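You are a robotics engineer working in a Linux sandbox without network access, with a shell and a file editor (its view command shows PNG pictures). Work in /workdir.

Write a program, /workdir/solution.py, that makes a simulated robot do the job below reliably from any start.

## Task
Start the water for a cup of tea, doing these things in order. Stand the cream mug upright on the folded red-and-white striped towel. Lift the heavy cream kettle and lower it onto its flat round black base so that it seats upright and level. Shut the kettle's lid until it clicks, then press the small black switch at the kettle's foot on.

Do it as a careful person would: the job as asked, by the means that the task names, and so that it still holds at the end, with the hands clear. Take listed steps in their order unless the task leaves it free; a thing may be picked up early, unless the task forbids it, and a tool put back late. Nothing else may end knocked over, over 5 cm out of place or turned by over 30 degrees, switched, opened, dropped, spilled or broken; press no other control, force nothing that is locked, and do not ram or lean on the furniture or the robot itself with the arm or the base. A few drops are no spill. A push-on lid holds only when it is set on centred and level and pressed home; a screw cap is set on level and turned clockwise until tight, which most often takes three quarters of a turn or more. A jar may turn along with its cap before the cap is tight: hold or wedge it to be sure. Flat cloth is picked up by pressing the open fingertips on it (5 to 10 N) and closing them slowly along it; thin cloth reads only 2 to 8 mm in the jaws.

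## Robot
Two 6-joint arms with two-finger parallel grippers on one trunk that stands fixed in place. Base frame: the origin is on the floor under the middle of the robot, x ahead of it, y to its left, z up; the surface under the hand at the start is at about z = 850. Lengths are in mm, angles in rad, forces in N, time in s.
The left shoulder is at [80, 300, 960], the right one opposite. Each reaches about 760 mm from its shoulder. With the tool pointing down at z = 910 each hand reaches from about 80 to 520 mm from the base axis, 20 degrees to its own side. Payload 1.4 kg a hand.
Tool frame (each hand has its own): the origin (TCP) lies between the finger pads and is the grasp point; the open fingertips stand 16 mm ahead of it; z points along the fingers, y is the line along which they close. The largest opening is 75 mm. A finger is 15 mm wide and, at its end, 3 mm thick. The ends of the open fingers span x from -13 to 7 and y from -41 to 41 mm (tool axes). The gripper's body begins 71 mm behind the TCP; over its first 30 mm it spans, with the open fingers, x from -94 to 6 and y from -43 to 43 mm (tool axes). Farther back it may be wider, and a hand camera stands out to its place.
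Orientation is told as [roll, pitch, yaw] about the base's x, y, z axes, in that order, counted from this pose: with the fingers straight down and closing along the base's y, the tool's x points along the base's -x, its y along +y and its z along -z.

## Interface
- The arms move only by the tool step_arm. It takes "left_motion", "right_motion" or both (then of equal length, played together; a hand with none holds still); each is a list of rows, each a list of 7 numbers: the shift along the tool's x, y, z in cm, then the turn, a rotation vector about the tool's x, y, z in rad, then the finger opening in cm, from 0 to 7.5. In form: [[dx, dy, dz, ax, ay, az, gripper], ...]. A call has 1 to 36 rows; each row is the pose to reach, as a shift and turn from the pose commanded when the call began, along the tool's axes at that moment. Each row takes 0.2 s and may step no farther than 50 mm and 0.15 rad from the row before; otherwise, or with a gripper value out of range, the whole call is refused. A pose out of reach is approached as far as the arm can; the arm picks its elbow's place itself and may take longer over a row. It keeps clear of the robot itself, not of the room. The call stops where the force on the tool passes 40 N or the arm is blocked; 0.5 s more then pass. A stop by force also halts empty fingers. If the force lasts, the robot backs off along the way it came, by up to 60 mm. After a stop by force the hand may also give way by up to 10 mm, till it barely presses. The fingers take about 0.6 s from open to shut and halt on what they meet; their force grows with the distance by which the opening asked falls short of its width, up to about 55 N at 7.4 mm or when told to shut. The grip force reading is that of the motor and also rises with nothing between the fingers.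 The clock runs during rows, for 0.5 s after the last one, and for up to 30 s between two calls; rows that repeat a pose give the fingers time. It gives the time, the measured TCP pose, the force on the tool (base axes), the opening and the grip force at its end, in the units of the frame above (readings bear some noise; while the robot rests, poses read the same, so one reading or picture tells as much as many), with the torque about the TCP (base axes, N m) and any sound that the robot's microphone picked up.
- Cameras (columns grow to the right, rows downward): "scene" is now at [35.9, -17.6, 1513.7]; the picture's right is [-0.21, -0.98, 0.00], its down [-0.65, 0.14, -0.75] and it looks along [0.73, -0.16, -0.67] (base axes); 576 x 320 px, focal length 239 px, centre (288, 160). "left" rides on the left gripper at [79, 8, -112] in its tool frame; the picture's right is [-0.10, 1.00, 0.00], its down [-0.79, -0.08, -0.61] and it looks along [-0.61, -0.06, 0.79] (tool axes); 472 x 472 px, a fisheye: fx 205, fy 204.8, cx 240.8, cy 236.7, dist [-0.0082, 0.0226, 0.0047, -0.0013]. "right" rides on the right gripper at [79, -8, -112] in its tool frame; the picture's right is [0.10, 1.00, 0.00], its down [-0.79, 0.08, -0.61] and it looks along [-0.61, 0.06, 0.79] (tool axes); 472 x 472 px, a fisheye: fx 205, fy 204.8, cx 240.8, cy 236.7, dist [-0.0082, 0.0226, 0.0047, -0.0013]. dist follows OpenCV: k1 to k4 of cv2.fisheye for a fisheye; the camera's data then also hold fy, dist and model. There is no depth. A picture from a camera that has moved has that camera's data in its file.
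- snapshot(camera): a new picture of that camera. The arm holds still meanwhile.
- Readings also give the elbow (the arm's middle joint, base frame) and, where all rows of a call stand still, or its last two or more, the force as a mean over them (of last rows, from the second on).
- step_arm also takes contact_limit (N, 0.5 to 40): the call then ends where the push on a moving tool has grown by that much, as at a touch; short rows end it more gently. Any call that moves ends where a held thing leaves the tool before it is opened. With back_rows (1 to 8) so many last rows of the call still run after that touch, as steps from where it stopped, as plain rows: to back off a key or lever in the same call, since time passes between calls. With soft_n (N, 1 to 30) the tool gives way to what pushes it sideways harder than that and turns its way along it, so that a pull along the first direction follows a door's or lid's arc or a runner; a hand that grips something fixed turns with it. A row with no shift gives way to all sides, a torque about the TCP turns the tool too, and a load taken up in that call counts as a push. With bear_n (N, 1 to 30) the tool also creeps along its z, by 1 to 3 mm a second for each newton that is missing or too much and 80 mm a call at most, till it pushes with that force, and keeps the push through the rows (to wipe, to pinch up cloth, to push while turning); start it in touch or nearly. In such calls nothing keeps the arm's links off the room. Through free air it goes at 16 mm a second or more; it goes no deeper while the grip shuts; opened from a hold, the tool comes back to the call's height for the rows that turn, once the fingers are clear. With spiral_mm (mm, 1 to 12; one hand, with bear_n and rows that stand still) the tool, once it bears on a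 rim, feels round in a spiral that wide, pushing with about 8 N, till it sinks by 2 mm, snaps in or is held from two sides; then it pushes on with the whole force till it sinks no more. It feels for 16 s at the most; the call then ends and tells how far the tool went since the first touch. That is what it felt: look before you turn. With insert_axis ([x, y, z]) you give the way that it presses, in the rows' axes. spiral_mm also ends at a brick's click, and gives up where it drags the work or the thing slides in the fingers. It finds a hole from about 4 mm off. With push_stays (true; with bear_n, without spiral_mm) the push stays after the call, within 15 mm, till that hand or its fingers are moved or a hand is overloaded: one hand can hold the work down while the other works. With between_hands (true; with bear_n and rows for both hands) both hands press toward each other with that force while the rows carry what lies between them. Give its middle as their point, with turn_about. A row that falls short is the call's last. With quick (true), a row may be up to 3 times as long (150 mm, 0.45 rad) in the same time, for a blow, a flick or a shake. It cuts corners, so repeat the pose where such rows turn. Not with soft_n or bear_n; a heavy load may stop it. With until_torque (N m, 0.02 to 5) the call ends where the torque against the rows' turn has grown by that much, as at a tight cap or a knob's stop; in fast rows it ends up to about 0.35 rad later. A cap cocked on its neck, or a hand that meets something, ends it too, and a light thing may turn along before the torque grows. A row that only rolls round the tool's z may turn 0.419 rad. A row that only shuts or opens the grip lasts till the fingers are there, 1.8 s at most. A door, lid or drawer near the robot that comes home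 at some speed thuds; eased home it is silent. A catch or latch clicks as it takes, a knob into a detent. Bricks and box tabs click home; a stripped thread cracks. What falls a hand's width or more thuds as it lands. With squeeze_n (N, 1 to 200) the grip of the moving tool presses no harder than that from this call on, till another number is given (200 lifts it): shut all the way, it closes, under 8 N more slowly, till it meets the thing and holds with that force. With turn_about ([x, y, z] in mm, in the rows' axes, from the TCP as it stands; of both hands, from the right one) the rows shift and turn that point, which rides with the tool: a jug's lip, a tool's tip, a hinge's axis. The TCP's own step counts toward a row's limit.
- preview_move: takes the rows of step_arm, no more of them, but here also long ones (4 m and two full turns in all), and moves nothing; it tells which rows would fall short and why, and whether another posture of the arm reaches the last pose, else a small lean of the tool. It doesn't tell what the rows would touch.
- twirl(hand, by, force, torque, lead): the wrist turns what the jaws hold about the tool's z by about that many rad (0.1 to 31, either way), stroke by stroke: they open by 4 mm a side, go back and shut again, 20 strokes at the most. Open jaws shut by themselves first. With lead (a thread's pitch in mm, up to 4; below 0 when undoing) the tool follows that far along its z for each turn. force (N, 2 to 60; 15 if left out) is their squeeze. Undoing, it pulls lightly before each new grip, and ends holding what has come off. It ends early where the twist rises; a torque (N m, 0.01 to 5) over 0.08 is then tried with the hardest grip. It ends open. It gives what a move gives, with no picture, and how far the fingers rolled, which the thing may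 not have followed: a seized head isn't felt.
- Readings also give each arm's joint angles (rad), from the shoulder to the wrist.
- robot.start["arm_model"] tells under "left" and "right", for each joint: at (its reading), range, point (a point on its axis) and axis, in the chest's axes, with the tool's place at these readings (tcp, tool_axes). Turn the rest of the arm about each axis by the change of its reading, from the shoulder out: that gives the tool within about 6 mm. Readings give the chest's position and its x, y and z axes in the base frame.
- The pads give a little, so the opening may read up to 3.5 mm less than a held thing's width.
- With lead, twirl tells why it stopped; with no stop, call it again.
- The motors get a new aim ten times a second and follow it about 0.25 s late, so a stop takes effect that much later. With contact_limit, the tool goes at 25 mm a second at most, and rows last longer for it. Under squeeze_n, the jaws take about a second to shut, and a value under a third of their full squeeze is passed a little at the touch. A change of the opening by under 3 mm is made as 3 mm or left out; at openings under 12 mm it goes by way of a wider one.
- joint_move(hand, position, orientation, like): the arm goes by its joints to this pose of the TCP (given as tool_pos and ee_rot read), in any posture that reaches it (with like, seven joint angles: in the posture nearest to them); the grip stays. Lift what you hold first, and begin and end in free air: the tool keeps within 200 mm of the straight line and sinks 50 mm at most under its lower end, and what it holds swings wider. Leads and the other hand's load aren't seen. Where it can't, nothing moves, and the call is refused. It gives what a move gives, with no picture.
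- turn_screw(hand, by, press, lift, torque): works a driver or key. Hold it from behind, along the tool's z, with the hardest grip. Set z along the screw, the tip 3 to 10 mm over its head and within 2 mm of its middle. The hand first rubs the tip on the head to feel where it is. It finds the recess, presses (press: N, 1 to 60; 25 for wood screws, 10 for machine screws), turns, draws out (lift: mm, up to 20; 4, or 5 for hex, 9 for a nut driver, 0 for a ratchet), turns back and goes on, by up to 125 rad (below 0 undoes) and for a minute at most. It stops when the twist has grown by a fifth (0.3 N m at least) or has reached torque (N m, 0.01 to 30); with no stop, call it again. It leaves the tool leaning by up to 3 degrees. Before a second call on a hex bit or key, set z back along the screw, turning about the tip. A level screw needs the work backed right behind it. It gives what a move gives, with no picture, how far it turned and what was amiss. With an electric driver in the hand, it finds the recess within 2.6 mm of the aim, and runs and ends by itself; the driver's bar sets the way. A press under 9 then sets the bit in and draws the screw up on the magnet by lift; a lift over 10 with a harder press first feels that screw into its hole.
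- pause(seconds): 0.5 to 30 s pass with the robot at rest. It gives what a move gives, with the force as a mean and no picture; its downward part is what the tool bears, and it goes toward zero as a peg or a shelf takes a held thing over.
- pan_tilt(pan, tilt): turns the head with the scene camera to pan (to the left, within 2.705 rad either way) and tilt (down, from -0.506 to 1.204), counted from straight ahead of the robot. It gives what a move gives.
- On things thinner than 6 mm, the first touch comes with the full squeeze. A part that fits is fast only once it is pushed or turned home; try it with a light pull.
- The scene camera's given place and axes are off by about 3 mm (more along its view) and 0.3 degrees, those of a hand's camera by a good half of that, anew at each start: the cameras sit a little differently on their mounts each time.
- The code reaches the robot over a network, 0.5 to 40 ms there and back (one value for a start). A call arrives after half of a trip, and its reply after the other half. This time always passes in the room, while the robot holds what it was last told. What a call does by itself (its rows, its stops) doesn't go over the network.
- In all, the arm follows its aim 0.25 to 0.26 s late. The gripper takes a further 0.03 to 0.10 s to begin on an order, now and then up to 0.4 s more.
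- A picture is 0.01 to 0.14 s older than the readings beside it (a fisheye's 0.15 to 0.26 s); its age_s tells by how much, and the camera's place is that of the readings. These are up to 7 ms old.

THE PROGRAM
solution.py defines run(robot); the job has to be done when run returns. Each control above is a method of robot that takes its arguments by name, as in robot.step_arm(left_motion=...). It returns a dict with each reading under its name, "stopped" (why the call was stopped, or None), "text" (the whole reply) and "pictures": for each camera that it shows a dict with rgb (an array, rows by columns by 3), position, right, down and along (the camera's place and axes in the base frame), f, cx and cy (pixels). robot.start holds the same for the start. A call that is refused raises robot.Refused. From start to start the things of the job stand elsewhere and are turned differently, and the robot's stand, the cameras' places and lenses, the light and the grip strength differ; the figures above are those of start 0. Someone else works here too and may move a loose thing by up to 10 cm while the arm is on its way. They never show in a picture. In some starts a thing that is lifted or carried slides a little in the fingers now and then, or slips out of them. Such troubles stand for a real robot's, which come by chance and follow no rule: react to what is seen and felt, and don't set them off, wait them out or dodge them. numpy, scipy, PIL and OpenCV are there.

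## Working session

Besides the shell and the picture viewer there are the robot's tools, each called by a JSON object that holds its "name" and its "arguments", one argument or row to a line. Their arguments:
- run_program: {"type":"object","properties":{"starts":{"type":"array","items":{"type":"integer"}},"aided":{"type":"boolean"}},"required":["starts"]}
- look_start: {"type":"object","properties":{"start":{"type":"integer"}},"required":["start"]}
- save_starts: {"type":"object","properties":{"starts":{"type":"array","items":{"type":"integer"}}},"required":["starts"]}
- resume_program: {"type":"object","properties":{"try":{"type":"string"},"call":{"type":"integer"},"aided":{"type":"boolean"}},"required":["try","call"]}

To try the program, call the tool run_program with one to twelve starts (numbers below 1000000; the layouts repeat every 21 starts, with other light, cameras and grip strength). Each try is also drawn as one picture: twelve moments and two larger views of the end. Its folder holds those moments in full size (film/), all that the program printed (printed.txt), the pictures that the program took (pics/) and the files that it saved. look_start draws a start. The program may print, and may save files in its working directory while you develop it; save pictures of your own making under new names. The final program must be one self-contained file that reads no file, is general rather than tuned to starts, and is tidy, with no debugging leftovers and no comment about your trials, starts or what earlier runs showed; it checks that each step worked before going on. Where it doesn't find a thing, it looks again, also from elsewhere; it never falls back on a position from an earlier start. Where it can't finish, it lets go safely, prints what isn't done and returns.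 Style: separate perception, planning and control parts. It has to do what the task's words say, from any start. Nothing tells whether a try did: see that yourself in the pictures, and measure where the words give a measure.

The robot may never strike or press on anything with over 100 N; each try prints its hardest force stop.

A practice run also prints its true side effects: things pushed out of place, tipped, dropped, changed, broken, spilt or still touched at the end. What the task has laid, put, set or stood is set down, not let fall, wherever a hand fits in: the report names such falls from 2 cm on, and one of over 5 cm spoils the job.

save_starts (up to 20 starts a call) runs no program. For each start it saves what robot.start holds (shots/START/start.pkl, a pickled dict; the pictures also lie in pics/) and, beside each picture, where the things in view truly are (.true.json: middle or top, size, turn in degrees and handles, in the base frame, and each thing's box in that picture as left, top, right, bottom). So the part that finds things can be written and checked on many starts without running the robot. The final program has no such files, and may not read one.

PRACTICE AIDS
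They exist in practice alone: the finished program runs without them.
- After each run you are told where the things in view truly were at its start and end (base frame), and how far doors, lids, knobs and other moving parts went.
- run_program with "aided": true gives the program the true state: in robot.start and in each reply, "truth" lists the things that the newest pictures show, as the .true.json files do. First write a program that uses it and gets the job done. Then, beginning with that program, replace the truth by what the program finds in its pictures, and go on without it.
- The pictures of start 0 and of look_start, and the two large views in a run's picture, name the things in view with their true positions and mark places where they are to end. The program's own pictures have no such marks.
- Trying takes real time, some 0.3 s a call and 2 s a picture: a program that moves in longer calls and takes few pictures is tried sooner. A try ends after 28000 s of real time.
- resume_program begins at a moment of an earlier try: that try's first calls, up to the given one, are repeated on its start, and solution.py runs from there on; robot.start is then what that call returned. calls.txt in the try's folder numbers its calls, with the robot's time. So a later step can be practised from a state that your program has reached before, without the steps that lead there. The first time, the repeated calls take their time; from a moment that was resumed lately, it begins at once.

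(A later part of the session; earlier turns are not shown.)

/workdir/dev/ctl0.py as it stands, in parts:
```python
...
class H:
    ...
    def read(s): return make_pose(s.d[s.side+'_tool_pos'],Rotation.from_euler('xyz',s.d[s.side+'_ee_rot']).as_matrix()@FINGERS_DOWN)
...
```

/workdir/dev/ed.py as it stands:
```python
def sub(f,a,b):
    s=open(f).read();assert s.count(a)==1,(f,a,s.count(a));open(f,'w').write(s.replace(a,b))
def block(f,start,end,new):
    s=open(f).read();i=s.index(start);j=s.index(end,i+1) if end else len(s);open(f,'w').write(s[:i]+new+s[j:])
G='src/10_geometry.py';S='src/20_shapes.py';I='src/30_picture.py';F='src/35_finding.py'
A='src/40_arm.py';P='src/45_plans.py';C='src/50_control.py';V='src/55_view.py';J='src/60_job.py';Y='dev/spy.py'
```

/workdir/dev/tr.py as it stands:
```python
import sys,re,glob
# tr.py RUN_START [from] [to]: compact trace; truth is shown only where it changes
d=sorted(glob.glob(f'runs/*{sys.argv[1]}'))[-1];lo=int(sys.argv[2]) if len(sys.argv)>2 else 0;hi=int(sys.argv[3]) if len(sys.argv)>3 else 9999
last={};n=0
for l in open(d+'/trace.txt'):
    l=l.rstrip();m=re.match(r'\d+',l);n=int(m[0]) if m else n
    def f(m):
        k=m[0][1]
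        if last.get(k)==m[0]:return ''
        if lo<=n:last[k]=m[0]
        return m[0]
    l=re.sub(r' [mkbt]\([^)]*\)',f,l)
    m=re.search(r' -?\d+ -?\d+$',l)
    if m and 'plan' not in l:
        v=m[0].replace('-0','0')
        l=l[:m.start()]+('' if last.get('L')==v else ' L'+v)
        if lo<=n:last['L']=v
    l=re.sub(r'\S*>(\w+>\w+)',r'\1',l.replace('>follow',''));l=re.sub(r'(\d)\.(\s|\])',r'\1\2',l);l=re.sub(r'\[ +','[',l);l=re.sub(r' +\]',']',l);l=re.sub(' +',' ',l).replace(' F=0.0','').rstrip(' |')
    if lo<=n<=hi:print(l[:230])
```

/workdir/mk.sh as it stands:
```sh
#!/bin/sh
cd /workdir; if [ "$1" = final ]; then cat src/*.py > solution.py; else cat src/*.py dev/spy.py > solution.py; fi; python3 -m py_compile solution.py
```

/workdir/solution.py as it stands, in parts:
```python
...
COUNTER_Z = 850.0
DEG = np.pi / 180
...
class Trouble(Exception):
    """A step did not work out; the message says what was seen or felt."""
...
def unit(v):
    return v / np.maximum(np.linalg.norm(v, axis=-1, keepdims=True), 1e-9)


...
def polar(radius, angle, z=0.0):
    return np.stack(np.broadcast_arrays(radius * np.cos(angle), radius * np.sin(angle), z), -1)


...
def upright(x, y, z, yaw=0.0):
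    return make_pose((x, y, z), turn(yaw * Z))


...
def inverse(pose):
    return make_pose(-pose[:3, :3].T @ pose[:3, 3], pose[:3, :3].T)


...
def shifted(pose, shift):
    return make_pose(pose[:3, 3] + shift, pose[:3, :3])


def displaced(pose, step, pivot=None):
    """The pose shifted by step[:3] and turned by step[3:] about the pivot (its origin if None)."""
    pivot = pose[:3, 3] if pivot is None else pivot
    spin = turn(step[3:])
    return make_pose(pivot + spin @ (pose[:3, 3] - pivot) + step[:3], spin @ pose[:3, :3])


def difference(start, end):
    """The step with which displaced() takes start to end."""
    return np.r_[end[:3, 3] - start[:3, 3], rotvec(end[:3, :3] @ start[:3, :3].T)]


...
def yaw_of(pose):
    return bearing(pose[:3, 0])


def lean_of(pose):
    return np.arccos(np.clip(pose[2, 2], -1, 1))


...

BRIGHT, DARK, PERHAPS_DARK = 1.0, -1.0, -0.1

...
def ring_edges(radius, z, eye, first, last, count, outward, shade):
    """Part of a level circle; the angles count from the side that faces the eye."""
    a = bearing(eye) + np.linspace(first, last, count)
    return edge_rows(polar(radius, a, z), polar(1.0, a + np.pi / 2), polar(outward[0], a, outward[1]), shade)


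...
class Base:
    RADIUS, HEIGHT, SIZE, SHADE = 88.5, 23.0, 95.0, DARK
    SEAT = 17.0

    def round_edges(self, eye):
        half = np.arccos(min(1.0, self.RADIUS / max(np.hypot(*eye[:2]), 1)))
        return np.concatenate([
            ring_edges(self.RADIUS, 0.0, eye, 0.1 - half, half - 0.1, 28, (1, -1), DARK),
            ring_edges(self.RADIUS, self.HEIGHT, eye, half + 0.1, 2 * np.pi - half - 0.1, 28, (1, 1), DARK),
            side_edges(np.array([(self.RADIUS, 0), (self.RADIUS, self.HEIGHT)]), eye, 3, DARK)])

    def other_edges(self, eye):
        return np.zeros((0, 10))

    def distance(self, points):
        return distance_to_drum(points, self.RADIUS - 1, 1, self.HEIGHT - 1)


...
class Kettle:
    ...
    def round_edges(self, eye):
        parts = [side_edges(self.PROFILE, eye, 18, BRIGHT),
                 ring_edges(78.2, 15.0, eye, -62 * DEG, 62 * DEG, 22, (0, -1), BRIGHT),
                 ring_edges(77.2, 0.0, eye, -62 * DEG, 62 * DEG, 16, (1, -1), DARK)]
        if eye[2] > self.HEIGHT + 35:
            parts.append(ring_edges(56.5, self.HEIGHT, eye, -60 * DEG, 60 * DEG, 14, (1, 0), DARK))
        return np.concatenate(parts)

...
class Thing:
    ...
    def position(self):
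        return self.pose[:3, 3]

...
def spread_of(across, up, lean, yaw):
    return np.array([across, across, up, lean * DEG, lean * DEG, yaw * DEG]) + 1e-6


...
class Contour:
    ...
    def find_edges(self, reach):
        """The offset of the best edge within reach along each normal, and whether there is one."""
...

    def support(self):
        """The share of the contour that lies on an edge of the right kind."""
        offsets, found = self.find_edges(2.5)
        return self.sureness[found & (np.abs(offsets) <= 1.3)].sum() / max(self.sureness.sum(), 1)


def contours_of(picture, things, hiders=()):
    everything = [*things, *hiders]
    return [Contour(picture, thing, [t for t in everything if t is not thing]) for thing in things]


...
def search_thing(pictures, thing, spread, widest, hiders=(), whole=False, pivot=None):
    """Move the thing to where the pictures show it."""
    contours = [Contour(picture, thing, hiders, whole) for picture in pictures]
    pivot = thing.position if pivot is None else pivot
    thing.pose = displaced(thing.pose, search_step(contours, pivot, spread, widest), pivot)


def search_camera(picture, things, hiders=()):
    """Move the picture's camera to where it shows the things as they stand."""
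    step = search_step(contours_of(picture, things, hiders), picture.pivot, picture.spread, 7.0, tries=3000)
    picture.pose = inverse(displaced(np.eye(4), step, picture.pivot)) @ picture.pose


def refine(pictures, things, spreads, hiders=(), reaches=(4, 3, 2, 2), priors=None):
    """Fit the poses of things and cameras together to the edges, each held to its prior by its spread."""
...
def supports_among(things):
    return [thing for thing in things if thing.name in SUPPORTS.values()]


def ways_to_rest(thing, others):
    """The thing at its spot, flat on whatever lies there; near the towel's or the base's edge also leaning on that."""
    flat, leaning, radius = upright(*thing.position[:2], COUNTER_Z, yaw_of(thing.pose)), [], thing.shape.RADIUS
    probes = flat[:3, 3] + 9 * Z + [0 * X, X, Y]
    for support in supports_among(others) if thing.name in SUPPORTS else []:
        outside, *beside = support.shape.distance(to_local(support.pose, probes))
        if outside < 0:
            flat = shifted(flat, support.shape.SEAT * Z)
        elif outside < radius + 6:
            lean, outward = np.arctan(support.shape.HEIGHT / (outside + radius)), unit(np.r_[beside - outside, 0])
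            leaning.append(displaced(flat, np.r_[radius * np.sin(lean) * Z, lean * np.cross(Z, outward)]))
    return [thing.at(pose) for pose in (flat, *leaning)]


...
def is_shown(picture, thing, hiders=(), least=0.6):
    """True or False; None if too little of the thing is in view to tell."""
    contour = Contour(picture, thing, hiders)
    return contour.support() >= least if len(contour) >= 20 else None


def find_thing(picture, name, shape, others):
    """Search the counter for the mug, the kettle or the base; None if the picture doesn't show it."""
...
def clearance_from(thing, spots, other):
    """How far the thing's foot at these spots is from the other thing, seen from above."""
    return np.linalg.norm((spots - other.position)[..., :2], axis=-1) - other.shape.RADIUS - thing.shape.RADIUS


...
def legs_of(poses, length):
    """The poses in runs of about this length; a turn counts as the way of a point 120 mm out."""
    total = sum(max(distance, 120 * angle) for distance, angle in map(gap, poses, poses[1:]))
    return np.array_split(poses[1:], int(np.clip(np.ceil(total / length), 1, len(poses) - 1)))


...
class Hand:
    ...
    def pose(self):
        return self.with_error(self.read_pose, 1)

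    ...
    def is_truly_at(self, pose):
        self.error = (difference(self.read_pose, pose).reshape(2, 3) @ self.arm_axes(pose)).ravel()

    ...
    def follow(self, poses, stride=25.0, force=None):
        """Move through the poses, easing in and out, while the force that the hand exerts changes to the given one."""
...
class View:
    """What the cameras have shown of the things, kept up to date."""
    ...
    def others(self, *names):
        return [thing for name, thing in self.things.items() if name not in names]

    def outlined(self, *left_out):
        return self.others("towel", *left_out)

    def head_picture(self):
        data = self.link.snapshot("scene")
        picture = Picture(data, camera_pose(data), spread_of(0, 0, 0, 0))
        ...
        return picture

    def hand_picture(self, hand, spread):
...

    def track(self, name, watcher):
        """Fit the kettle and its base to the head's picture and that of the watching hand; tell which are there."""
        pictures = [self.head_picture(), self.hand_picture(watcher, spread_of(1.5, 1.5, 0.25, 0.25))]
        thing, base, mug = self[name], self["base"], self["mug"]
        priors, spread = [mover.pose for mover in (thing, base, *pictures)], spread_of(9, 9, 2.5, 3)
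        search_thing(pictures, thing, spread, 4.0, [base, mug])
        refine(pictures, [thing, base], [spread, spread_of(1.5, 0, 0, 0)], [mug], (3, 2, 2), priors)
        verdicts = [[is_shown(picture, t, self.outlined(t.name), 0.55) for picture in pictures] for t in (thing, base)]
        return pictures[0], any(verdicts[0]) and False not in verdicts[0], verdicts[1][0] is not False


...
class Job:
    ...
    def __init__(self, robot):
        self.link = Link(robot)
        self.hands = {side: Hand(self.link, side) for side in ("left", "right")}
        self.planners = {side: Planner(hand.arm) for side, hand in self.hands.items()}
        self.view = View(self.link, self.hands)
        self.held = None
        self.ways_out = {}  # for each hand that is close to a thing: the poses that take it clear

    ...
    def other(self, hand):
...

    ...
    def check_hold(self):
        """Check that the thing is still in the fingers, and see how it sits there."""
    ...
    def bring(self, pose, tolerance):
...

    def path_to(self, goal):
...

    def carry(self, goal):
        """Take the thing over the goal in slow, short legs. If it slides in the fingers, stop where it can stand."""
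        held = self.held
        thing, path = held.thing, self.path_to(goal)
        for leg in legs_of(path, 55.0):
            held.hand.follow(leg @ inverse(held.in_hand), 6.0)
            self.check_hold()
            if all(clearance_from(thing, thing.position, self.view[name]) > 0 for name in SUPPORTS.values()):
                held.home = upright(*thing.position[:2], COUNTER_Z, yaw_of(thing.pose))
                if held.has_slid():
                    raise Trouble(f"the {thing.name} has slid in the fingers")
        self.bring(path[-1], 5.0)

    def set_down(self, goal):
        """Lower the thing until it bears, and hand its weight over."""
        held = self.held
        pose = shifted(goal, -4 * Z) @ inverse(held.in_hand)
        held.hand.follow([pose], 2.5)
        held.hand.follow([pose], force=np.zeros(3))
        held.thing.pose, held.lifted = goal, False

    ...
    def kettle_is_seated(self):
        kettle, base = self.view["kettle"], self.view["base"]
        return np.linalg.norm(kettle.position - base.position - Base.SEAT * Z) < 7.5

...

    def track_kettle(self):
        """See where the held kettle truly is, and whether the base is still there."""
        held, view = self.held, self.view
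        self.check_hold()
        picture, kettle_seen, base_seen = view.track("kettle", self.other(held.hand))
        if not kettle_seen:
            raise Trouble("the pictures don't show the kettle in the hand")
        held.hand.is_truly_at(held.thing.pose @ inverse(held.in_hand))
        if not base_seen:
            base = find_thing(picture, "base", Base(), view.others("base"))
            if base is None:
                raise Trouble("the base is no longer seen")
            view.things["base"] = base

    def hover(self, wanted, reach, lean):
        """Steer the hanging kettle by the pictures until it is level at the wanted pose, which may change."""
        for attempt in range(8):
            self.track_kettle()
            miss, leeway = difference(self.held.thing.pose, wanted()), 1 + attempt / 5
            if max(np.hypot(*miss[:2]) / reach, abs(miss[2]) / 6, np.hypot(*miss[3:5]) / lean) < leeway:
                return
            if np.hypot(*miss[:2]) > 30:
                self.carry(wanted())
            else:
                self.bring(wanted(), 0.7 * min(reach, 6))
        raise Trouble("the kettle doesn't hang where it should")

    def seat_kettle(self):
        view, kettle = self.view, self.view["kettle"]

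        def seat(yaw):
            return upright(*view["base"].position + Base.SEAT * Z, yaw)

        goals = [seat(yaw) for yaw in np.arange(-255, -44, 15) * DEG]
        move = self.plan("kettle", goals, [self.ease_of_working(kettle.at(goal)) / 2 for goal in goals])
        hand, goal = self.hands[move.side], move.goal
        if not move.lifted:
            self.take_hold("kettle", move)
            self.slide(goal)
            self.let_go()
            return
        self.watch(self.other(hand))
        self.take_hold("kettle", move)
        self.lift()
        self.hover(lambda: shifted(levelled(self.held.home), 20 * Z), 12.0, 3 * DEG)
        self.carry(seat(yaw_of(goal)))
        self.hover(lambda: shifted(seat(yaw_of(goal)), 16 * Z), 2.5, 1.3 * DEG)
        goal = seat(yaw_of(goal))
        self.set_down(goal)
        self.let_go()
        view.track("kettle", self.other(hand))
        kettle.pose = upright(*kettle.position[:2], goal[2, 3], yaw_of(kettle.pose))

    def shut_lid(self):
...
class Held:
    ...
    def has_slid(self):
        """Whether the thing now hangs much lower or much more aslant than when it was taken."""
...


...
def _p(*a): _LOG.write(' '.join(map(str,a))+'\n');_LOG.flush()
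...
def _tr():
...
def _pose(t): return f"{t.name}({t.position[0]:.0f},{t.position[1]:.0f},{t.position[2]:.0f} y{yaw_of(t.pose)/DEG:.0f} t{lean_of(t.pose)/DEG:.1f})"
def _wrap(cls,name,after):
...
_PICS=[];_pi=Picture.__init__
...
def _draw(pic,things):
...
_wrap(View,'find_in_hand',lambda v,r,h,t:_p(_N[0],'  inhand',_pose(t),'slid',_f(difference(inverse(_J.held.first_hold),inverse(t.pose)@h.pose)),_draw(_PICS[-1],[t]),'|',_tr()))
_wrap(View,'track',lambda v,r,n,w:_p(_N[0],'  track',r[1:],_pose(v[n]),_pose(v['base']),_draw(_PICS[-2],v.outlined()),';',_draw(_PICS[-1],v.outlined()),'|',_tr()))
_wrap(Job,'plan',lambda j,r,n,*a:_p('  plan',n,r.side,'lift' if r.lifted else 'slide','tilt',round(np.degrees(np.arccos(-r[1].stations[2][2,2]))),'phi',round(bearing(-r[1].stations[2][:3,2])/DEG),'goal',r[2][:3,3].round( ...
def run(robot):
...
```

```bash
cd /workdir && python3 dev/tr.py 038_start12 300 328 | grep -vE "travel" | cut -c1-210; python3 dev/tr.py 038_start12 50 58 | cut -c1-200;  python3 dev/tr.py 038_start12 72 78 | cut -c1-240
```

```text
300 survey towel(602,132,850 y60 t0.0) base(654,-442,850 y0 t0.0) kettle(597,-351,866 y-86 t14.1) mug(603,136,867 y128 t0.0) b22/24 k134/158 m61/68 | m(594,134,867 y128 t0) k(574,-326,841 y-85 t15) b(649,-434) 
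 plan kettle right lift tilt 70 phi -88 goal [654 -442 867] -105 burden [0.72, 0.87]
302 align left True err [3.2 5.6 8.9][1.8 -4.2 -1.1] kettle(595,-350,866 y-86 t14.1) b12/14 k89/121 m43/51
304 align right True err [11.5 -2.4 -10.3][2.2 0.8 0.7] kettle(599,-350,866 y-85 t14.1) b42/46 k108/140 m47/68
305 514s r13 approach>settle p=[524 -469 960] off=[-0.2 -1.7 -0.4][0.2 0.1 -0.3] w=47.9
306 align right True err [11.6 -3.5 -9.4][1.6 1.1 1] kettle(600,-349,866 y-85 t14.1) b39/50 k76/103 m21/38
307 515s r2 take_hold>settle p=[528 -468 960] off=[1 -1.1 -0.4][0.2 -0.2 0.4] w=47.9
308 518s r15 take_hold>settle p=[606 -456 973] off=[0.6 -0.5 1.2][-0.1 -0 0] w=47.9 k(576,-324,841 y-85 t15)
309 align right True err [11.2 -6 -8.5][1.3 0.5 0.9] kettle(600,-349,866 y-86 t14.1) b20/36 k42/61 m0/2
310 520s r6 take_hold>set_opening p=[604 -459 969] off=[0.1 -1 -4.2][-0.6 0.7 0.2] w=21.7 k(575,-325,847 y-84 t11)
311 inhand kettle(601,-346,867 y-86 t12.4) slid [-0.2 -1.6 3.3][0.3 -2.1 0.1] k39/54
312 524s r13 seat_kettle>lift p=[605 -457 974] off=[0.5 1.4 5.1][-0 -0.9 0.2] F=11.2 w=22.0 k(574,-324,846 y-84 t12)
313 529s r23 seat_kettle>lift p=[618 -471 983] off=[0.9 1.2 5.7][0.2 -1 -0.2] F=14.0 w=22.0 k(591,-338,894 y-84 t1)
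314 530s r5 bring>settle p=[617 -471 977] off=[-0.7 1.6 -0.4][0.5 0.2 -0] F=13.2 w=22.0 k(589,-338,887 y-84 t2)
315 inhand kettle(599,-344,894 y-87 t0.6) slid [-0.4 2.5 0.9][0.2 0 0.4] k42/54
317 track (False, True) kettle(591,-346,889 y-85 t2.0) base(654,-443,850 y0 t0.0) b20/21 k133/150 m61/68 ; b33/37 k48/94 m42/50
## Trouble before the kettle sits on its base: the pictures don't show the kettle in the hand.
318 inhand kettle(599,-344,894 y-87 t0.5) slid [-0.1 2.1 0.8][0.3 0.2 0.3] k44/54
319 533s r6 stand_back>abandon p=[618 -475 972] off=[0.2 0.5 0.5][0.2 0.1 -0.4] F=13.2 w=22.0 k(591,-341,883 y-84 t2)
320 539s r29 abandon>set_down p=[608 -457 978] off=[4.1 0.6 9.2][0.9 -1.6 0.1] F=13.2 w=22.0 k(576,-326,844 y-83 t13)
321 543s r15 abandon>set_down p=[606 -457 975] off=[2.5 0.3 6][-1 -1.2 0.5] w=21.7 k(574,-324,841 y-83 t15)
322 544s r2 abandon>let_go p=[607 -457 975] off=[0.1 0.6 0.3][-0.1 -0.1 0.3] w=21.7
323 546s r6 let_go>set_opening p=[607 -457 978] off=[0.6 0.4 2.7][-0.2 -0.5 0.4] w=47.9
324 549s r15 let_go>withdraw p=[548 -492 951] off=[2.1 -0.1 2.9][-0.4 -0.7 -0.1] w=47.9
325 551s r8 let_go>withdraw p=[457 -504 994] off=[0.6 -0 1][-0.3 -0.3 0.2] w=47.9
328 survey towel(602,132,850 y60 t0.0) base(653,-442,850 y0 t0.0) kettle(595,-350,868 y-83 t15.4) mug(602,136,867 y128 t0.0) b22/24 k136/158 m61/68
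 plan kettle right lift tilt 70 phi -88 goal [653 -442 867] -105 burden [0.72, 0.87]
50 83s l2 bring>settle p=[424 -148 958] off=[2.4 -3.1 7.5][-1.3 -1 -0] F=0.7 w=3.1 m(445,-127,847 y98 t7) k(687,-84,850 y-106 t0) b(649,-434) t(601,135) L 82 0
51 84s l2 bring>settle p=[424 -148 958] off=[2.4 -3.3 7.4][-1 -0.7 -0.2] F=-0.4 w=3.1
52 inhand mug(450,-121,853 y100 t7.3) slid [0.9 3 24.3][-4.5 7.2 5.2] m47/59
53 88s l14 place_mug>carry p=[435 -100 955] off=[-7.9 0.6 -17.8][1.6 2.6 -0.7] F=-0.8 w=3.1 m(456,-78,849 y104 t3)
54 inhand mug(463,-76,850 y105 t3.0) slid [0.6 2.9 24.2][-4.7 7 5.4] m36/61
## Trouble before the mug stands on the towel: the mug has slid in the fingers.
55 inhand mug(463,-76,851 y106 t3.2) slid [0.8 3 24.1][-4.7 7.2 5.3] m37/60
56 90s l4 stand_back>abandon p=[425 -93 954] off=[-4.4 4.2 -18.2][1.9 2.2 -0.1] F=-0.8 w=3.1 m(449,-68,849 y104 t3)
57 92s l11 abandon>set_down p=[429 -98 950] off=[-0.8 -1.1 0.6][0 -0.1 -0.3] F=-0.8 w=3.1 m(455,-75,850 y104 t0)
58 93s l2 abandon>set_down p=[432 -97 950] off=[1.8 -0.3 0.9][-0.2 -0.2 0] w=3.1 m(455,-76,850 y104 t0)
72 123s l6 take_hold>set_opening p=[440 -103 929] off=[-1.9 0.7 -2.3][0.2 0.2 0] w=8.8 m(457,-76,850 y104 t0) k(687,-84,850 y-106 t0) b(649,-434) t(601,135) L 82 0
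73 inhand mug(465,-76,846 y101 t3.8) slid [3.7 3.3 3.6][-1.8 3.3 3.8] m38/58
74 124s l4 place_mug>lift p=[441 -103 929] off=[1.1 -0 0.6][-0.2 -0.4 0] F=2.4 w=8.8 m(458,-76,850 y104 t0)
75 126s l8 place_mug>lift p=[442 -106 965] off=[5.3 -7.3 17.4][-2.9 -2.1 -0.3] F=3.0 w=0.0 stopped in row 8 (left hand): the held thing left the tool; m(456,-77,850 y99 t0)
 lag 8.0 2 [0.1 -0.7 0.2 -0.8 0.7 -0.4] q [-45 31 82 20 -1 1] F [-2.9, 2.6, -1.7] [0.01, -0.04, -0.02]
## Trouble before the mug stands on the towel: the left arm was stopped: stopped in row 8 (left hand): the held thing left the tool; the commanded pose is now the measured one.
76 127s l2 abandon>let_go p=[445 -109 973] off=[2.8 -2.7 8.1][-0.7 -0.6 -0] w=0.0
77 129s l6 let_go>set_opening p=[445 -109 973] off=[2.8 -2.7 8.1][-0.8 -0.7 -0] w=36.0
78 132s l11 let_go>withdraw p=[441 -106 1024] off=[1 -1.6 1.3][0.1 -0.2 -0.1] w=36.0
```

```bash
cd /workdir && cat > /tmp/e3.py <<'EOF'
exec(open('dev/ed.py').read())
block(I,'    def support(self)','def contours_of','''    def support(self):
        """The share of the contour that lies on an edge of the right kind; a missing edge counts by its sureness."""
        offsets, found = self.find_edges(2.5)
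        matched = found & (np.abs(offsets) <= 1.3)
        return float(matched.sum() / max(np.maximum(matched, self.sureness).sum(), 1))


''')
sub(S,'PERHAPS_DARK = 1.0, -1.0, -0.1','PERHAPS_DARK = 1.0, -1.0, -0.3')
sub(S,'ring_edges(77.2, 0.0, eye, -62 * DEG, 62 * DEG, 16, (1, -1), DARK)','ring_edges(77.2, 0.0, eye, -62 * DEG, 62 * DEG, 16, (1, -1), PERHAPS_DARK)')
sub(F,'''            flat = shifted(flat, support.shape.SEAT * Z)
''','''            inward = support.position - flat[:3, 3]
            flat = shifted(flat, support.shape.SEAT * Z)
            if support.name == "base" and np.linalg.norm(inward) > 2 * Base.PLAY:
                leaning.append(displaced(flat, np.r_[4 * Z, 3.5 * DEG * np.cross(Z, unit(inward))]))
''')
sub(S,'''    SEAT = 17.0

    def round_edges''','''    SEAT, PLAY = 17.0, 5.5  # the floor of its recess, and how far off centre the kettle still fits into that

    def round_edges''')
block(V,'    def track(self',None,'''    def track_kettle(self, watcher):
        """Fit the kettle and its base to the pictures of the head and the watching hand, and return these."""
        pictures = [self.head_picture(), self.hand_picture(watcher, spread_of(1.5, 1.5, 0.25, 0.25))]
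        kettle, base, mug = self["kettle"], self["base"], self["mug"]
        priors, spread = [mover.pose for mover in (kettle, base, *pictures)], spread_of(9, 9, 2.5, 3)
        search_thing(pictures, kettle, spread, 4.0, [base, mug])
        refine(pictures, [kettle, base], [spread, spread_of(1.5, 0, 0, 0)], [mug], (3, 2, 2), priors)
        verdicts = [[is_shown(picture, kettle, [base, mug], least) for picture in pictures] for least in (0.65, 0.4)]
        if True not in verdicts[0] or False in verdicts[1]:
            raise Trouble("the pictures don't show the kettle where it should be")
        return pictures

    def inspect_seat(self, hand, watcher):
        """Fit the kettle on its base to the pictures of all three cameras; the hand's is taken from close by."""
        pictures = [*self.track_kettle(watcher), self.hand_picture(hand, spread_of(6, 6, 2, 2))]
        things = [self["kettle"], self["base"], self["mug"]]
        search_camera(pictures[-1], things)
        refine(pictures, things, [spread_of(9, 9, 2.5, 3), spread_of(1.5, 0, 0, 0), spread_of(2, 0, 0, 2)])


''')
block(J,'    def carry(self, goal)','    def set_down','''    def check_slip(self):
        """Note the last spot at which the held thing could stand free; stop there if it has slid in the fingers."""
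        held, thing = self.held, self.held.thing
        if all(clearance_from(thing, thing.position, support) > 0 for support in supports_among(self.view.others())):
            held.home = upright(*thing.position[:2], COUNTER_Z, yaw_of(thing.pose))
        if np.hypot(*difference(held.home, thing.pose)[:2]) < 20 and held.has_slid():
            raise Trouble(f"the {thing.name} has slid in the fingers")

    def carry(self, goal):
        """Take the thing over the goal in slow, short legs, and check the hold after each."""
        held, path = self.held, self.path_to(goal)
        for leg in legs_of(path, 55.0):
            self.check_slip()
            held.hand.follow(leg @ inverse(held.in_hand), 6.0)
            self.check_hold()
        self.bring(path[-1], 5.0)

''')
block(J,'    def track_kettle(self)','    def hover','''    def track_kettle(self):
        """See where the held kettle truly is, and whether the base is still there."""
        held, view = self.held, self.view
        self.check_hold()
        overview, _ = view.track_kettle(self.other(held.hand))
        held.hand.is_truly_at(held.thing.pose @ inverse(held.in_hand))
        if is_shown(overview, view["base"], view.outlined("base"), 0.55) is False:
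            base = find_thing(overview, "base", Base(), view.others("base"))
            if base is None:
                raise Trouble("the base is no longer seen")
            view.things["base"] = base

''')
sub(J,'''        view.track("kettle", self.other(hand))
        kettle.pose = upright(*kettle.position[:2], goal[2, 3], yaw_of(kettle.pose))
''','''        self.check_seat(hand)

    def check_seat(self, hand):
        """A kettle that has missed the recess rides up on the base's rim, on the side toward which it is off."""
        self.view.inspect_seat(hand, self.other(hand))
        kettle, base = self.view["kettle"], self.view["base"]
        offset = (kettle.position - base.position) * (1, 1, 0)
        rise = kettle.position[2] - base.position[2] - Base.SEAT - Kettle.RADIUS * unit(offset) @ kettle.pose[:3, 2]
        if np.linalg.norm(offset) + rise > Base.PLAY + 4:
            raise Trouble(f"the kettle stands {np.linalg.norm(offset):.0f} mm off centre and {rise:.0f} mm too high")
        self.seat_checked = True
''')
sub(J,'''        return np.linalg.norm(kettle.position - base.position - Base.SEAT * Z) < 7.5''','''        return self.seat_checked and np.linalg.norm(kettle.position - base.position - Base.SEAT * Z) < 2 * Base.PLAY''')
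sub(J,'''        self.held = None
        self.ways_out''','''        self.held, self.seat_checked = None, False
        self.ways_out''')
sub(J,'''        view, kettle = self.view, self.view["kettle"]

        def seat''','''        view, kettle = self.view, self.view["kettle"]
        self.seat_checked, kettle.shape.switch = False, 0.0

        def seat''')
block(Y,"_wrap(View,'track'","_wrap(Job,'plan'",'''_tk=View.track_kettle
def _track(v,w):
    try:return _tk(v,w)
    finally:_p(_N[0],'  track',_pose(v['kettle']),_pose(v['base']),_draw(_PICS[-2],v.outlined()),';',_draw(_PICS[-1],v.outlined()),'|',_tr())
View.track_kettle=_track
def _seat(v,r,*a):
    k,b=v['kettle'],v['base'];o=(k.position-b.position)*(1,1,0);t=_T.get('kettle');tt=''
    if t:tt=f"true {(np.array(t['centre'])-polar(31.5,t['yaw']*DEG)-_T['kettle base']['centre'])[:2]} t{t['tilt']} z{t['centre'][2]}"
    _p(_N[0],'  seat',o[:2],f"d={np.linalg.norm(o):.1f} dz={k.position[2]-867:.1f} leanrise={-78*unit(o)@k.pose[:3,2]:.1f} t{lean_of(k.pose)/DEG:.1f}",_draw(_PICS[-1],v.outlined()),tt)
_wrap(View,'inspect_seat',_seat)
''')
EOF
python3 /tmp/e3.py && cat > dev/x_miss2.py <<'EOF'

# experiment: deliberate small mis-seating
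_OFF=[9,11,13,15];_sd=Job.set_down;_ks=Job.kettle_is_seated
_R=None;_MORE=[True]
def _set_down(self,goal):
    global _R
    h=self.held
    if _R is None:_R=np.random.default_rng(int(abs(self.view['base'].position[1])*10));_R.shuffle(_OFF)
    if h.thing.name=='kettle' and goal[2,3]==867 and goal is not h.home:
        _MORE[0]=bool(_OFF)
        if _OFF:
            d=_OFF.pop();a=_R.uniform(0,2*np.pi)
            _p('  ## offset',polar(d,a)[:2])
            goal=shifted(goal,polar(d,a));self.bring(shifted(goal,16*Z),2.0)
    _sd(self,goal)
Job.set_down=_set_down
Job.kettle_is_seated=lambda self:_ks(self) and not _MORE[0]
EOF
./mk.sh && cat dev/x_miss2.py >> solution.py
```

```text
(no output)
```

{"name": "run_program", "arguments": {
  "starts": [4,7,10,27],
  "aided": true
}}

```text
start 4: the program ran to its end; ended at 631 s after 392 calls; force stops 0; side effects: none; picture: runs/039_start4/film.png
truly, at the start (base frame, mm): mug middle [453.0, 159.0, 897.0], turned 81.0 degrees; folded tea towel middle [518.0, 453.0, 858.0], turned -75.0 degrees; kettle middle [647.0, 175.0, 948.0], turned -83.0 degrees; kettle base top [664.0, -83.0, 867.0], turned 104.0 degrees; kettle lid middle [650.0, 153.0, 1106.0], turned to 81.9 degrees (shut 0.0, open 82.0); kettle switch middle [554.0, 139.0, 872.0], turned to -0.0 degrees (shut 0.0, open 14.0); tasting counter fifth bay top drawer middle [538.0, 294.0, 706.0], slid to -0.0 (shut 0.0, open 336.0); wooden spoon middle [560.0, -438.0, 858.0], turned -83.0 degrees; kettle base middle [664.0, -83.0, 861.0], turned 14.0 degrees; tasting bowl middle [424.0, 683.0, 878.0], turned 7.0 degrees; tasting counter fifth bay middle drawer middle [531.0, 293.0, 501.0], slid to 0.0 (shut 0.0, open 336.0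); tasting counter sixth door middle [475.0, -311.0, 461.0], turned to 0.0 degrees (shut 0.0, open 92.0)
truly, at the end (base frame, mm): mug middle [518.0, 452.0, 914.0], turned 104.0 degrees; folded tea towel middle [519.0, 453.0, 858.0], turned -75.0 degrees; kettle middle [676.0, -113.0, 964.0], turned -74.0 degrees; kettle lid middle [683.0, -134.0, 1122.0], turned to 81.8 degrees (shut 0.0, open 82.0); kettle switch middle [590.0, -162.0, 888.0], turned to 0.0 degrees (shut 0.0, open 14.0); tasting bowl middle [424.0, 683.0, 878.0], turned 7.0 degrees; wooden spoon middle [560.0, -438.0, 858.0], turned -83.0 degrees
truly, parts that move: kettle lid turns from 0 (shut) to 82 (open) degrees: 81.9 at the start, 81.8 to 82 on the way, 81.8 at the end; kettle switch turns from 0 (shut) to 14 (open) degrees: -0 at the start, -0 to -0 on the way, 0 at the end; tasting counter fifth bay top drawer slides from 0 (shut) to 336 (open) mm: -0 at the start, -0 to -0 on the way, -0 at the end; tasting counter fifth bay middle drawer slides from 0 (shut) to 336 (open) mm: 0 at the start, 0 to 0 on the way, 0 at the end; tasting counter sixth door turns from 0 (shut) to 92 (open) degrees: 0 at the start, 0 to 0 on the way, 0 at the end; rice cooker heat dial turns from 210 (shut) to 0 (open) degrees: 210 at the start, 210 to 210 on the way, 210 at the end; blender speed dial turns from 0 (shut) to 120 (open) degrees: 0 at the start, 0 to 0 on the way, 0 at the end
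Trouble before the mug stands on the towel: the left hand's camera doesn't show the mug where it was.
Not done: the kettle sits on its base; the lid is shut; the switch is on.
cpu 58s

start 7: the program ran to its end; ended at 631 s after 383 calls; force stops 0; side effects: none; picture: runs/039_start7/film.png
truly, at the start (base frame, mm): mug middle [425.0, -243.0, 897.0], turned 144.0 degrees; folded tea towel middle [594.0, 156.0, 858.0], turned 155.0 degrees; kettle middle [707.0, -105.0, 948.0], turned -101.0 degrees; kettle base top [654.0, -416.0, 867.0], turned -2.0 degrees; kettle lid middle [703.0, -127.0, 1106.0], turned to 81.9 degrees (shut 0.0, open 82.0); kettle switch middle [607.0, -110.0, 872.0], turned to -0.0 degrees (shut 0.0, open 14.0); tasting bowl middle [503.0, 355.0, 878.0], turned -3.0 degrees; kettle base middle [654.0, -416.0, 861.0], turned -92.0 degrees; tasting bowl middle [510.0, 495.0, 878.0], turned -3.0 degrees; tasting counter fifth bay top drawer middle [559.0, 152.0, 706.0], slid to -0.0 (shut 0.0, open 336.0); wooden spoon middle [455.0, -573.0, 858.0], turned -93.0 degrees; tasting bowl middle [517.0, 634.0, 878.0], turned -3.0 degrees; blender speed dial middle [879.0, -265.0, 935.0], turned to 0.0 degrees (shut 0.0, open 120.0); rice cooker heat dial middle [780.0, 231.0, 902.0], turned to 210.0 degrees (shut 210.0, open 0.0); saucepan lid middle [861.0, -461.0, 965.0], turned -93.0 degrees; saucepan middle [857.0, -544.0, 899.0], turned -93.0 degrees
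truly, at the end (base frame, mm): mug middle [564.0, 158.0, 914.0], turned 178.0 degrees; folded tea towel middle [594.0, 156.0, 858.0], turned 155.0 degrees; kettle middle [646.0, -446.0, 964.0], turned -104.0 degrees; kettle lid middle [641.0, -467.0, 1122.0], turned to 81.8 degrees (shut 0.0, open 82.0); kettle switch middle [547.0, -445.0, 888.0], turned to 0.0 degrees (shut 0.0, open 14.0); wooden spoon middle [455.0, -573.0, 858.0], turned -93.0 degrees; tasting bowl middle [510.0, 495.0, 878.0], turned -3.0 degrees; tasting bowl middle [503.0, 355.0, 878.0], turned -3.0 degrees; tasting bowl middle [517.0, 634.0, 878.0], turned -3.0 degrees; tasting bowl middle [525.0, 774.0, 878.0], turned -3.0 degrees; kettle base middle [654.0, -416.0, 861.0], turned -92.0 degrees
truly, parts that move: kettle lid turns from 0 (shut) to 82 (open) degrees: 81.9 at the start, 81.8 to 82 on the way, 81.8 at the end; kettle switch turns from 0 (shut) to 14 (open) degrees: -0 at the start, -0 to -0 on the way, 0 at the end; tasting counter fifth bay top drawer slides from 0 (shut) to 336 (open) mm: -0 at the start, -0 to -0 on the way, -0 at the end; blender speed dial turns from 0 (shut) to 120 (open) degrees: 0 at the start, 0 to 0 on the way, 0 at the end; rice cooker heat dial turns from 210 (shut) to 0 (open) degrees: 210 at the start, 210 to 210 on the way, 210 at the end; tasting counter fifth bay middle drawer slides from 0 (shut) to 336 (open) mm: 0 at the start, 0 to 0 on the way, 0 at the end
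Not done: the kettle sits on its base; the lid is shut; the switch is on.
cpu 55s

start 10: the program ran to its end; ended at 262 s after 163 calls; force stops 0; side effects: none; picture: runs/039_start10/film.png
truly, at the start (base frame, mm): mug middle [577.0, -208.0, 897.0], turned -82.0 degrees; folded tea towel middle [569.0, 328.0, 858.0], turned 73.0 degrees; kettle middle [714.0, 43.0, 948.0], turned -161.0 degrees; kettle base top [785.0, -155.0, 867.0], turned 6.0 degrees; kettle lid middle [694.0, 35.0, 1106.0], turned to 81.9 degrees (shut 0.0, open 82.0); kettle switch middle [660.0, 126.0, 872.0], turned to -0.0 degrees (shut 0.0, open 14.0); tasting bowl middle [515.0, 552.0, 878.0], turned 6.0 degrees; tasting counter fifth bay top drawer middle [617.0, 189.0, 706.0], slid to -0.0 (shut 0.0, open 336.0); wooden spoon middle [623.0, -543.0, 858.0], turned -84.0 degrees; tasting bowl middle [501.0, 691.0, 878.0], turned 6.0 degrees; kettle base middle [785.0, -155.0, 861.0], turned -84.0 degrees; rice cooker heat dial middle [824.0, 301.0, 902.0], turned to 210.0 degrees (shut 210.0, open 0.0)
truly, at the end (base frame, mm): mug middle [576.0, 301.0, 914.0], turned -49.0 degrees; folded tea towel middle [569.0, 328.0, 858.0], turned 73.0 degrees; kettle middle [774.0, -191.0, 964.0], turned -105.0 degrees; kettle base top [784.0, -156.0, 867.0], turned 5.0 degrees; kettle lid middle [769.0, -212.0, 1122.0], turned to 81.7 degrees (shut 0.0, open 82.0); kettle switch middle [674.0, -189.0, 888.0], turned to 0.0 degrees (shut 0.0, open 14.0); tasting bowl middle [515.0, 552.0, 878.0], turned 6.0 degrees; tasting bowl middle [501.0, 691.0, 878.0], turned 6.0 degrees; wooden spoon middle [623.0, -543.0, 858.0], turned -84.0 degrees; tasting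 bowl middle [487.0, 830.0, 878.0], turned 6.0 degrees
truly, parts that move: kettle lid turns from 0 (shut) to 82 (open) degrees: 81.9 at the start, 81.7 to 81.9 on the way, 81.7 at the end; kettle switch turns from 0 (shut) to 14 (open) degrees: -0 at the start, -0 to -0 on the way, 0 at the end; tasting counter fifth bay top drawer slides from 0 (shut) to 336 (open) mm: -0 at the start, -0 to -0 on the way, -0 at the end; rice cooker heat dial turns from 210 (shut) to 0 (open) degrees: 210 at the start, 210 to 210 on the way, 210 at the end; blender speed dial turns from 0 (shut) to 120 (open) degrees: 0 at the start, 0 to 0 on the way, 0 at the end
Trouble before the kettle sits on its base: the right arm was stopped: stopped in row 5 (right hand): the arm was blocked; the commanded pose is now the measured one.
Trouble before the kettle sits on its base: no hand can take the kettle to the base.
Trouble before the kettle sits on its base: no hand can take the kettle to the base.
Trouble before the kettle sits on its base: no hand can take the kettle to the base.
Trouble before the kettle sits on its base: no hand can take the kettle to the base.
Trouble before the kettle sits on its base: no hand can take the kettle to the base.
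Trouble before the kettle sits on its base: no hand can take the kettle to the base.
Not done: the kettle sits on its base; the lid is shut; the switch is on.
cpu 31s

start 27: the program ran to its end; ended at 678 s after 420 calls; force stops 0; side effects: none; picture: runs/039_start27/film.png
truly, at the start (base frame, mm): mug middle [449.0, -142.0, 897.0], turned -80.0 degrees; folded tea towel middle [486.0, 157.0, 858.0], turned -166.0 degrees; kettle middle [631.0, -100.0, 948.0], turned -89.0 degrees; kettle base top [634.0, -412.0, 867.0], turned 174.0 degrees; kettle lid middle [632.0, -121.0, 1106.0], turned to 81.9 degrees (shut 0.0, open 82.0); kettle switch middle [535.0, -125.0, 872.0], turned to -0.0 degrees (shut 0.0, open 14.0); tasting bowl middle [465.0, 430.0, 878.0], turned 1.0 degrees; tasting counter fifth bay top drawer middle [534.0, 201.0, 706.0], slid to -0.0 (shut 0.0, open 336.0); wooden spoon middle [476.0, -529.0, 858.0], turned -89.0 degrees; kettle base middle [634.0, -412.0, 861.0], turned 84.0 degrees; tasting bowl middle [463.0, 570.0, 878.0], turned 1.0 degrees; rice cooker heat dial middle [749.0, 294.0, 902.0], turned to 210.0 degrees (shut 210.0, open 0.0); tasting bowl middle [462.0, 710.0, 878.0], turned 1.0 degrees; tasting counter fifth bay middle drawer middle [527.0, 201.0, 501.0], slid to 0.0 (shut 0.0, open 336.0); tasting counter sixth door middle [405.0, -394.0, 461.0], turned to 0.0 degrees (shut 0.0, open 92.0)
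truly, at the end (base frame, mm): mug middle [491.0, 138.0, 914.0], turned -16.0 degrees; folded tea towel middle [486.0, 157.0, 858.0], turned -166.0 degrees; kettle middle [628.0, -442.0, 964.0], turned -104.0 degrees; kettle lid middle [623.0, -463.0, 1122.0], turned to 81.8 degrees (shut 0.0, open 82.0); kettle switch middle [528.0, -441.0, 888.0], turned to 0.0 degrees (shut 0.0, open 14.0); tasting bowl middle [465.0, 430.0, 878.0], turned 1.0 degrees; tasting bowl middle [463.0, 570.0, 878.0], turned 1.0 degrees; wooden spoon middle [476.0, -529.0, 858.0], turned -89.0 degrees; tasting bowl middle [462.0, 710.0, 878.0], turned 1.0 degrees; kettle base middle [635.0, -412.0, 861.0], turned 85.0 degrees
truly, parts that move: kettle lid turns from 0 (shut) to 82 (open) degrees: 81.9 at the start, 81.7 to 82 on the way, 81.8 at the end; kettle switch turns from 0 (shut) to 14 (open) degrees: -0 at the start, -0 to -0 on the way, 0 at the end; tasting counter fifth bay top drawer slides from 0 (shut) to 336 (open) mm: -0 at the start, -0 to -0 on the way, -0 at the end; rice cooker heat dial turns from 210 (shut) to 0 (open) degrees: 210 at the start, 210 to 210 on the way, 210 at the end; tasting counter fifth bay middle drawer slides from 0 (shut) to 336 (open) mm: 0 at the start, 0 to 0 on the way, 0 at the end; tasting counter sixth door turns from 0 (shut) to 92 (open) degrees: 0 at the start, 0 to 0 on the way, 0 at the end; blender speed dial turns from 0 (shut) to 120 (open) degrees: 0 at the start, 0 to 0 on the way, 0 at the end
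Trouble before the mug stands on the towel: the left hand's camera doesn't show the mug where it was.
Trouble before the mug stands on the towel: the mug has slid in the fingers.
Trouble before the mug stands on the towel: the left arm was stopped: stopped in row 6 (left hand): the held thing left the tool; the commanded pose is now the measured one.
Not done: the kettle sits on its base; the lid is shut; the switch is on.
cpu 63s
```

```bash
cd /workdir && for s in 4 7 10 27; do echo == $s; grep -E "## offset|   seat" runs/039_start$s/trace.txt | cut -c1-170; done; python3 dev/tr.py 039_start10 | grep -B12 -A12 "blocked" | grep -v travel| cut -c1-220 | head -40; grep -h plan runs/039_start10/trace.txt
```

```text
== 4
130   seat [ 1.5 -1.6] d=2.2 dz=-1.1 leanrise=0.2 t0.4 b40/43 k104/122 m0/3 true [ 2.3 -1.7] t0 z964.0
177   seat [ 2.3 -2.2] d=3.2 dz=-0.6 leanrise=0.6 t0.5 b42/43 k105/123 true [ 2.3 -1.7] t0 z964.0
218   seat [1.5 0.9] d=1.7 dz=-0.7 leanrise=0.1 t0.2 b41/42 k108/126 m4/13 true [1.3 1.3] t0 z964.0
264   seat [2.  0.1] d=2.0 dz=-0.7 leanrise=0.1 t0.5 b42/42 k108/124 m0/2 true [2.3 0.3] t0 z964.0
310   seat [ 3.6 -0.7] d=3.7 dz=-0.7 leanrise=0.1 t0.5 b41/43 k106/125 m0/4 true [4.3 0.3] t0 z964.0
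349   seat [ 3.2 -1. ] d=3.3 dz=-0.6 leanrise=0.4 t0.4 b41/43 k107/125 m4/13 true [ 2.8 -0.6] t0 z964.0
389   seat [3.5 0.5] d=3.6 dz=-0.6 leanrise=0.2 t0.3 b41/43 k109/125 m0/2 true [3.3 1.3] t0 z964.0
== 7
152   seat [1.1 0.7] d=1.3 dz=-0.6 leanrise=0.2 t0.3 b42/42 k105/122 true [0.6 0.6] t0 z964.0
190   seat [ 1.5 -2.2] d=2.6 dz=-0.6 leanrise=0.1 t0.1 b41/43 k109/126 true [ 0.2 -2.6] t0 z964.0
225   seat [0.5 0.1] d=0.5 dz=-0.6 leanrise=0.1 t0.1 b40/42 k102/124 true [-0.4 -0.4] t0 z964.0
267   seat [ 3.3 -0.9] d=3.5 dz=-0.6 leanrise=0.1 t0.1 b42/43 k105/125 true [ 2.2 -0.6] t0 z964.0
303   seat [-0.1  0.2] d=0.2 dz=-0.6 leanrise=-0.0 t0.1 b40/42 k105/126 true [-1.4  0.6] t0 z964.0
339   seat [-1.3 -0.6] d=1.5 dz=-0.7 leanrise=0.2 t0.2 b41/42 k104/124 true [-2.4 -0.4] t0 z964.0
380   seat [0.7 0.9] d=1.1 dz=-0.6 leanrise=0.1 t0.1 b40/42 k103/124 true [-0.4  0.6] t0 z964.0
== 10
== 27
126   seat [1.7 2.1] d=2.7 dz=-0.8 leanrise=0.1 t0.1 b43/43 k99/119 true [1.3 2.6] t0 z964.0
167   seat [0.6 0.2] d=0.6 dz=-0.5 leanrise=0.2 t0.2 b42/42 k102/120 true [0.6 0.6] t0 z964.0
209   seat [1.8 0.1] d=1.8 dz=-0.4 leanrise=0.3 t0.2 b42/42 k101/121 true [1.6 0.6] t0 z964.0
250   seat [2.4 1.6] d=2.8 dz=-0.5 leanrise=-0.1 t0.3 b41/43 k101/122 true [2.6 2.6] t0 z964.0
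291   seat [0.7 1.1] d=1.3 dz=-0.4 leanrise=-0.0 t0.3 b42/42 k100/120 true [0.6 1.6] t0 z964.0
335   seat [1.2 1.9] d=2.2 dz=-0.5 leanrise=-0.0 t0.2 b42/43 k101/122 true [0.6 2.6] t0 z964.0
375   seat [-0.9  2.2] d=2.4 dz=-0.4 leanrise=-0.3 t0.3 b41/43 k103/122 true [-1.4  2.6] t0 z964.0
417   seat [1.9 0.5] d=2.0 dz=-0.5 leanrise=0.2 t0.2 b41/42 k98/121 true [0.6 0.6] t0 z964.0
135 inhand kettle(754,-126,889 y-103 t0.7) slid [0.5 1.4 2.4][4.7 2 -3.4] k47/58
136 224s r13 seat_kettle>carry p=[783 -280 985] off=[-0.1 -0.1 2.4][-0 -0.3 -0.4] F=13.3 w=20.1 k(791,-153,884 y-104 t1)
137 inhand kettle(793,-159,890 y-106 t0.2) slid [0.7 1.9 2.8][4.9 1.9 -3.2] k47/58
138 225s r5 bring>settle p=[784 -280 986] off=[0.3 0.4 3.1][-0.1 -0.2 -0.4] F=13.3 w=20.1 k(791,-154,884 y-104 t1)
139 inhand kettle(793,-160,891 y-105 t0.3) slid [0.7 1.8 2.8][4.8 1.9 -3.3] k46/58
141 track kettle(798,-156,887 y-105 t0.7) base(792,-158,850 y0 t0.0) b41/43 k116/132 m63/68 ; b43/45 k125/140 m42/55
142 228s r6 bring>settle p=[785 -278 967] off=[1.2 1 -10.6][-0.3 0.5 -0.3] F=13.3 w=20.1 k(788,-155,868 y-104 t1)
143 229s r5 bring>settle p=[785 -279 965] off=[0.6 -0.7 -12.8][-0.1 0.9 -0.3] F=13.2 w=20.1 k(787,-158,866 y-105 t1)
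144 231s r5 bring>settle p=[785 -279 965] off=[0.7 -1 -12.4][-0 0.9 -0.3] F=13.3 w=20.1 k(787,-159,866 y-105 t1)
145 232s r5 bring>settle p=[785 -279 967] off=[1 -0.6 -10.9][0.2 0.8 -0.2] F=13.3 w=20.1 k(787,-158,867 y-104 t1)
146 inhand kettle(792,-158,872 y-105 t0.9) slid [0.9 1.5 2.7][4.9 2 -3.5] k44/58
148 track kettle(792,-158,870 y-105 t0.7) base(792,-158,850 y0 t0.0) b40/42 k124/132 m64/68 ; b41/43 k126/136 m42/55
149 235s r5 bring>settle p=[778 -280 948] off=[-5.4 -1.7 -29.5][-1.2 5.1 -0.6] F=13.4 w=20.1 stopped in row 5 (right hand): the arm was blocked; the comm k(781,-161,866 y-105 t0) b(784,-156)
 lag 252.0 38 [-0.2 -9.1 -5.5 -22.7 2.1 -8.9] q [2 52 65 -18 -1 3] F [-12.2, -1.6, -1.8] [0.04, -0.36, 0.18]
## Trouble before the kettle sits on its base: the right arm was stopped: stopped in row 5 (right hand): the arm was blocked; the commanded pose is now the measured one.
150 236s r2 abandon>let_go p=[776 -282 962] off=[-0.1 -1 -0.5][0.2 -0 0] w=19.9 k(782,-161,866 y-105 t0)
151 237s r6 let_go>set_opening p=[780 -281 973] off=[3.9 -0.1 11][0.4 -2.9 0] w=47.9
152 241s r13 let_go>withdraw p=[713 -286 980] off=[5.7 1.1 11.4][0.8 -4.2 0.3] w=47.9
153 243s r8 let_go>withdraw p=[619 -287 1017] off=[1.7 0.1 3.7][0.7 -3.7 0.3] w=47.9
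157 survey towel(570,328,850 y75 t0.0) base(790,-158,850 y0 t0.0) kettle(789,-162,867 y-105 t0.0) mug(572,321,867 y-51 t0.0) b37/43 k151/161 m63/68
## Trouble before the kettle sits on its base: no hand can take the kettle to the base.
158 survey towel(570,328,850 y75 t0.0) base(790,-159,850 y0 t0.0) kettle(788,-162,867 y-105 t0.0) mug(572,321,867 y-51 t0.0) b37/43 k152/161 m63/68
## Trouble before the kettle sits on its base: no hand can take the kettle to the base.
159 survey towel(570,328,850 y75 t0.0) base(790,-159,850 y0 t0.0) kettle(788,-162,867 y-105 t0.0) mug(572,321,867 y-51 t0.0) b37/43 k152/161 m65/68
## Trouble before the kettle sits on its base: no hand can take the kettle to the base.
  plan mug right lift tilt 45 phi -75 goal [499. -10. 850.] -86 burden [0.53, 0.54]
  plan mug left lift tilt 45 phi -120 goal [570. 320. 867.] -59 burden [0.54, 0.5]
  plan kettle right slide tilt 70 phi -15 goal [644. -25. 850.] -101 burden [1.05, 0.91]
  plan kettle right lift tilt 76 phi -70 goal [ 792. -158.  867.] -105 burden [0.84, 1.06]
```

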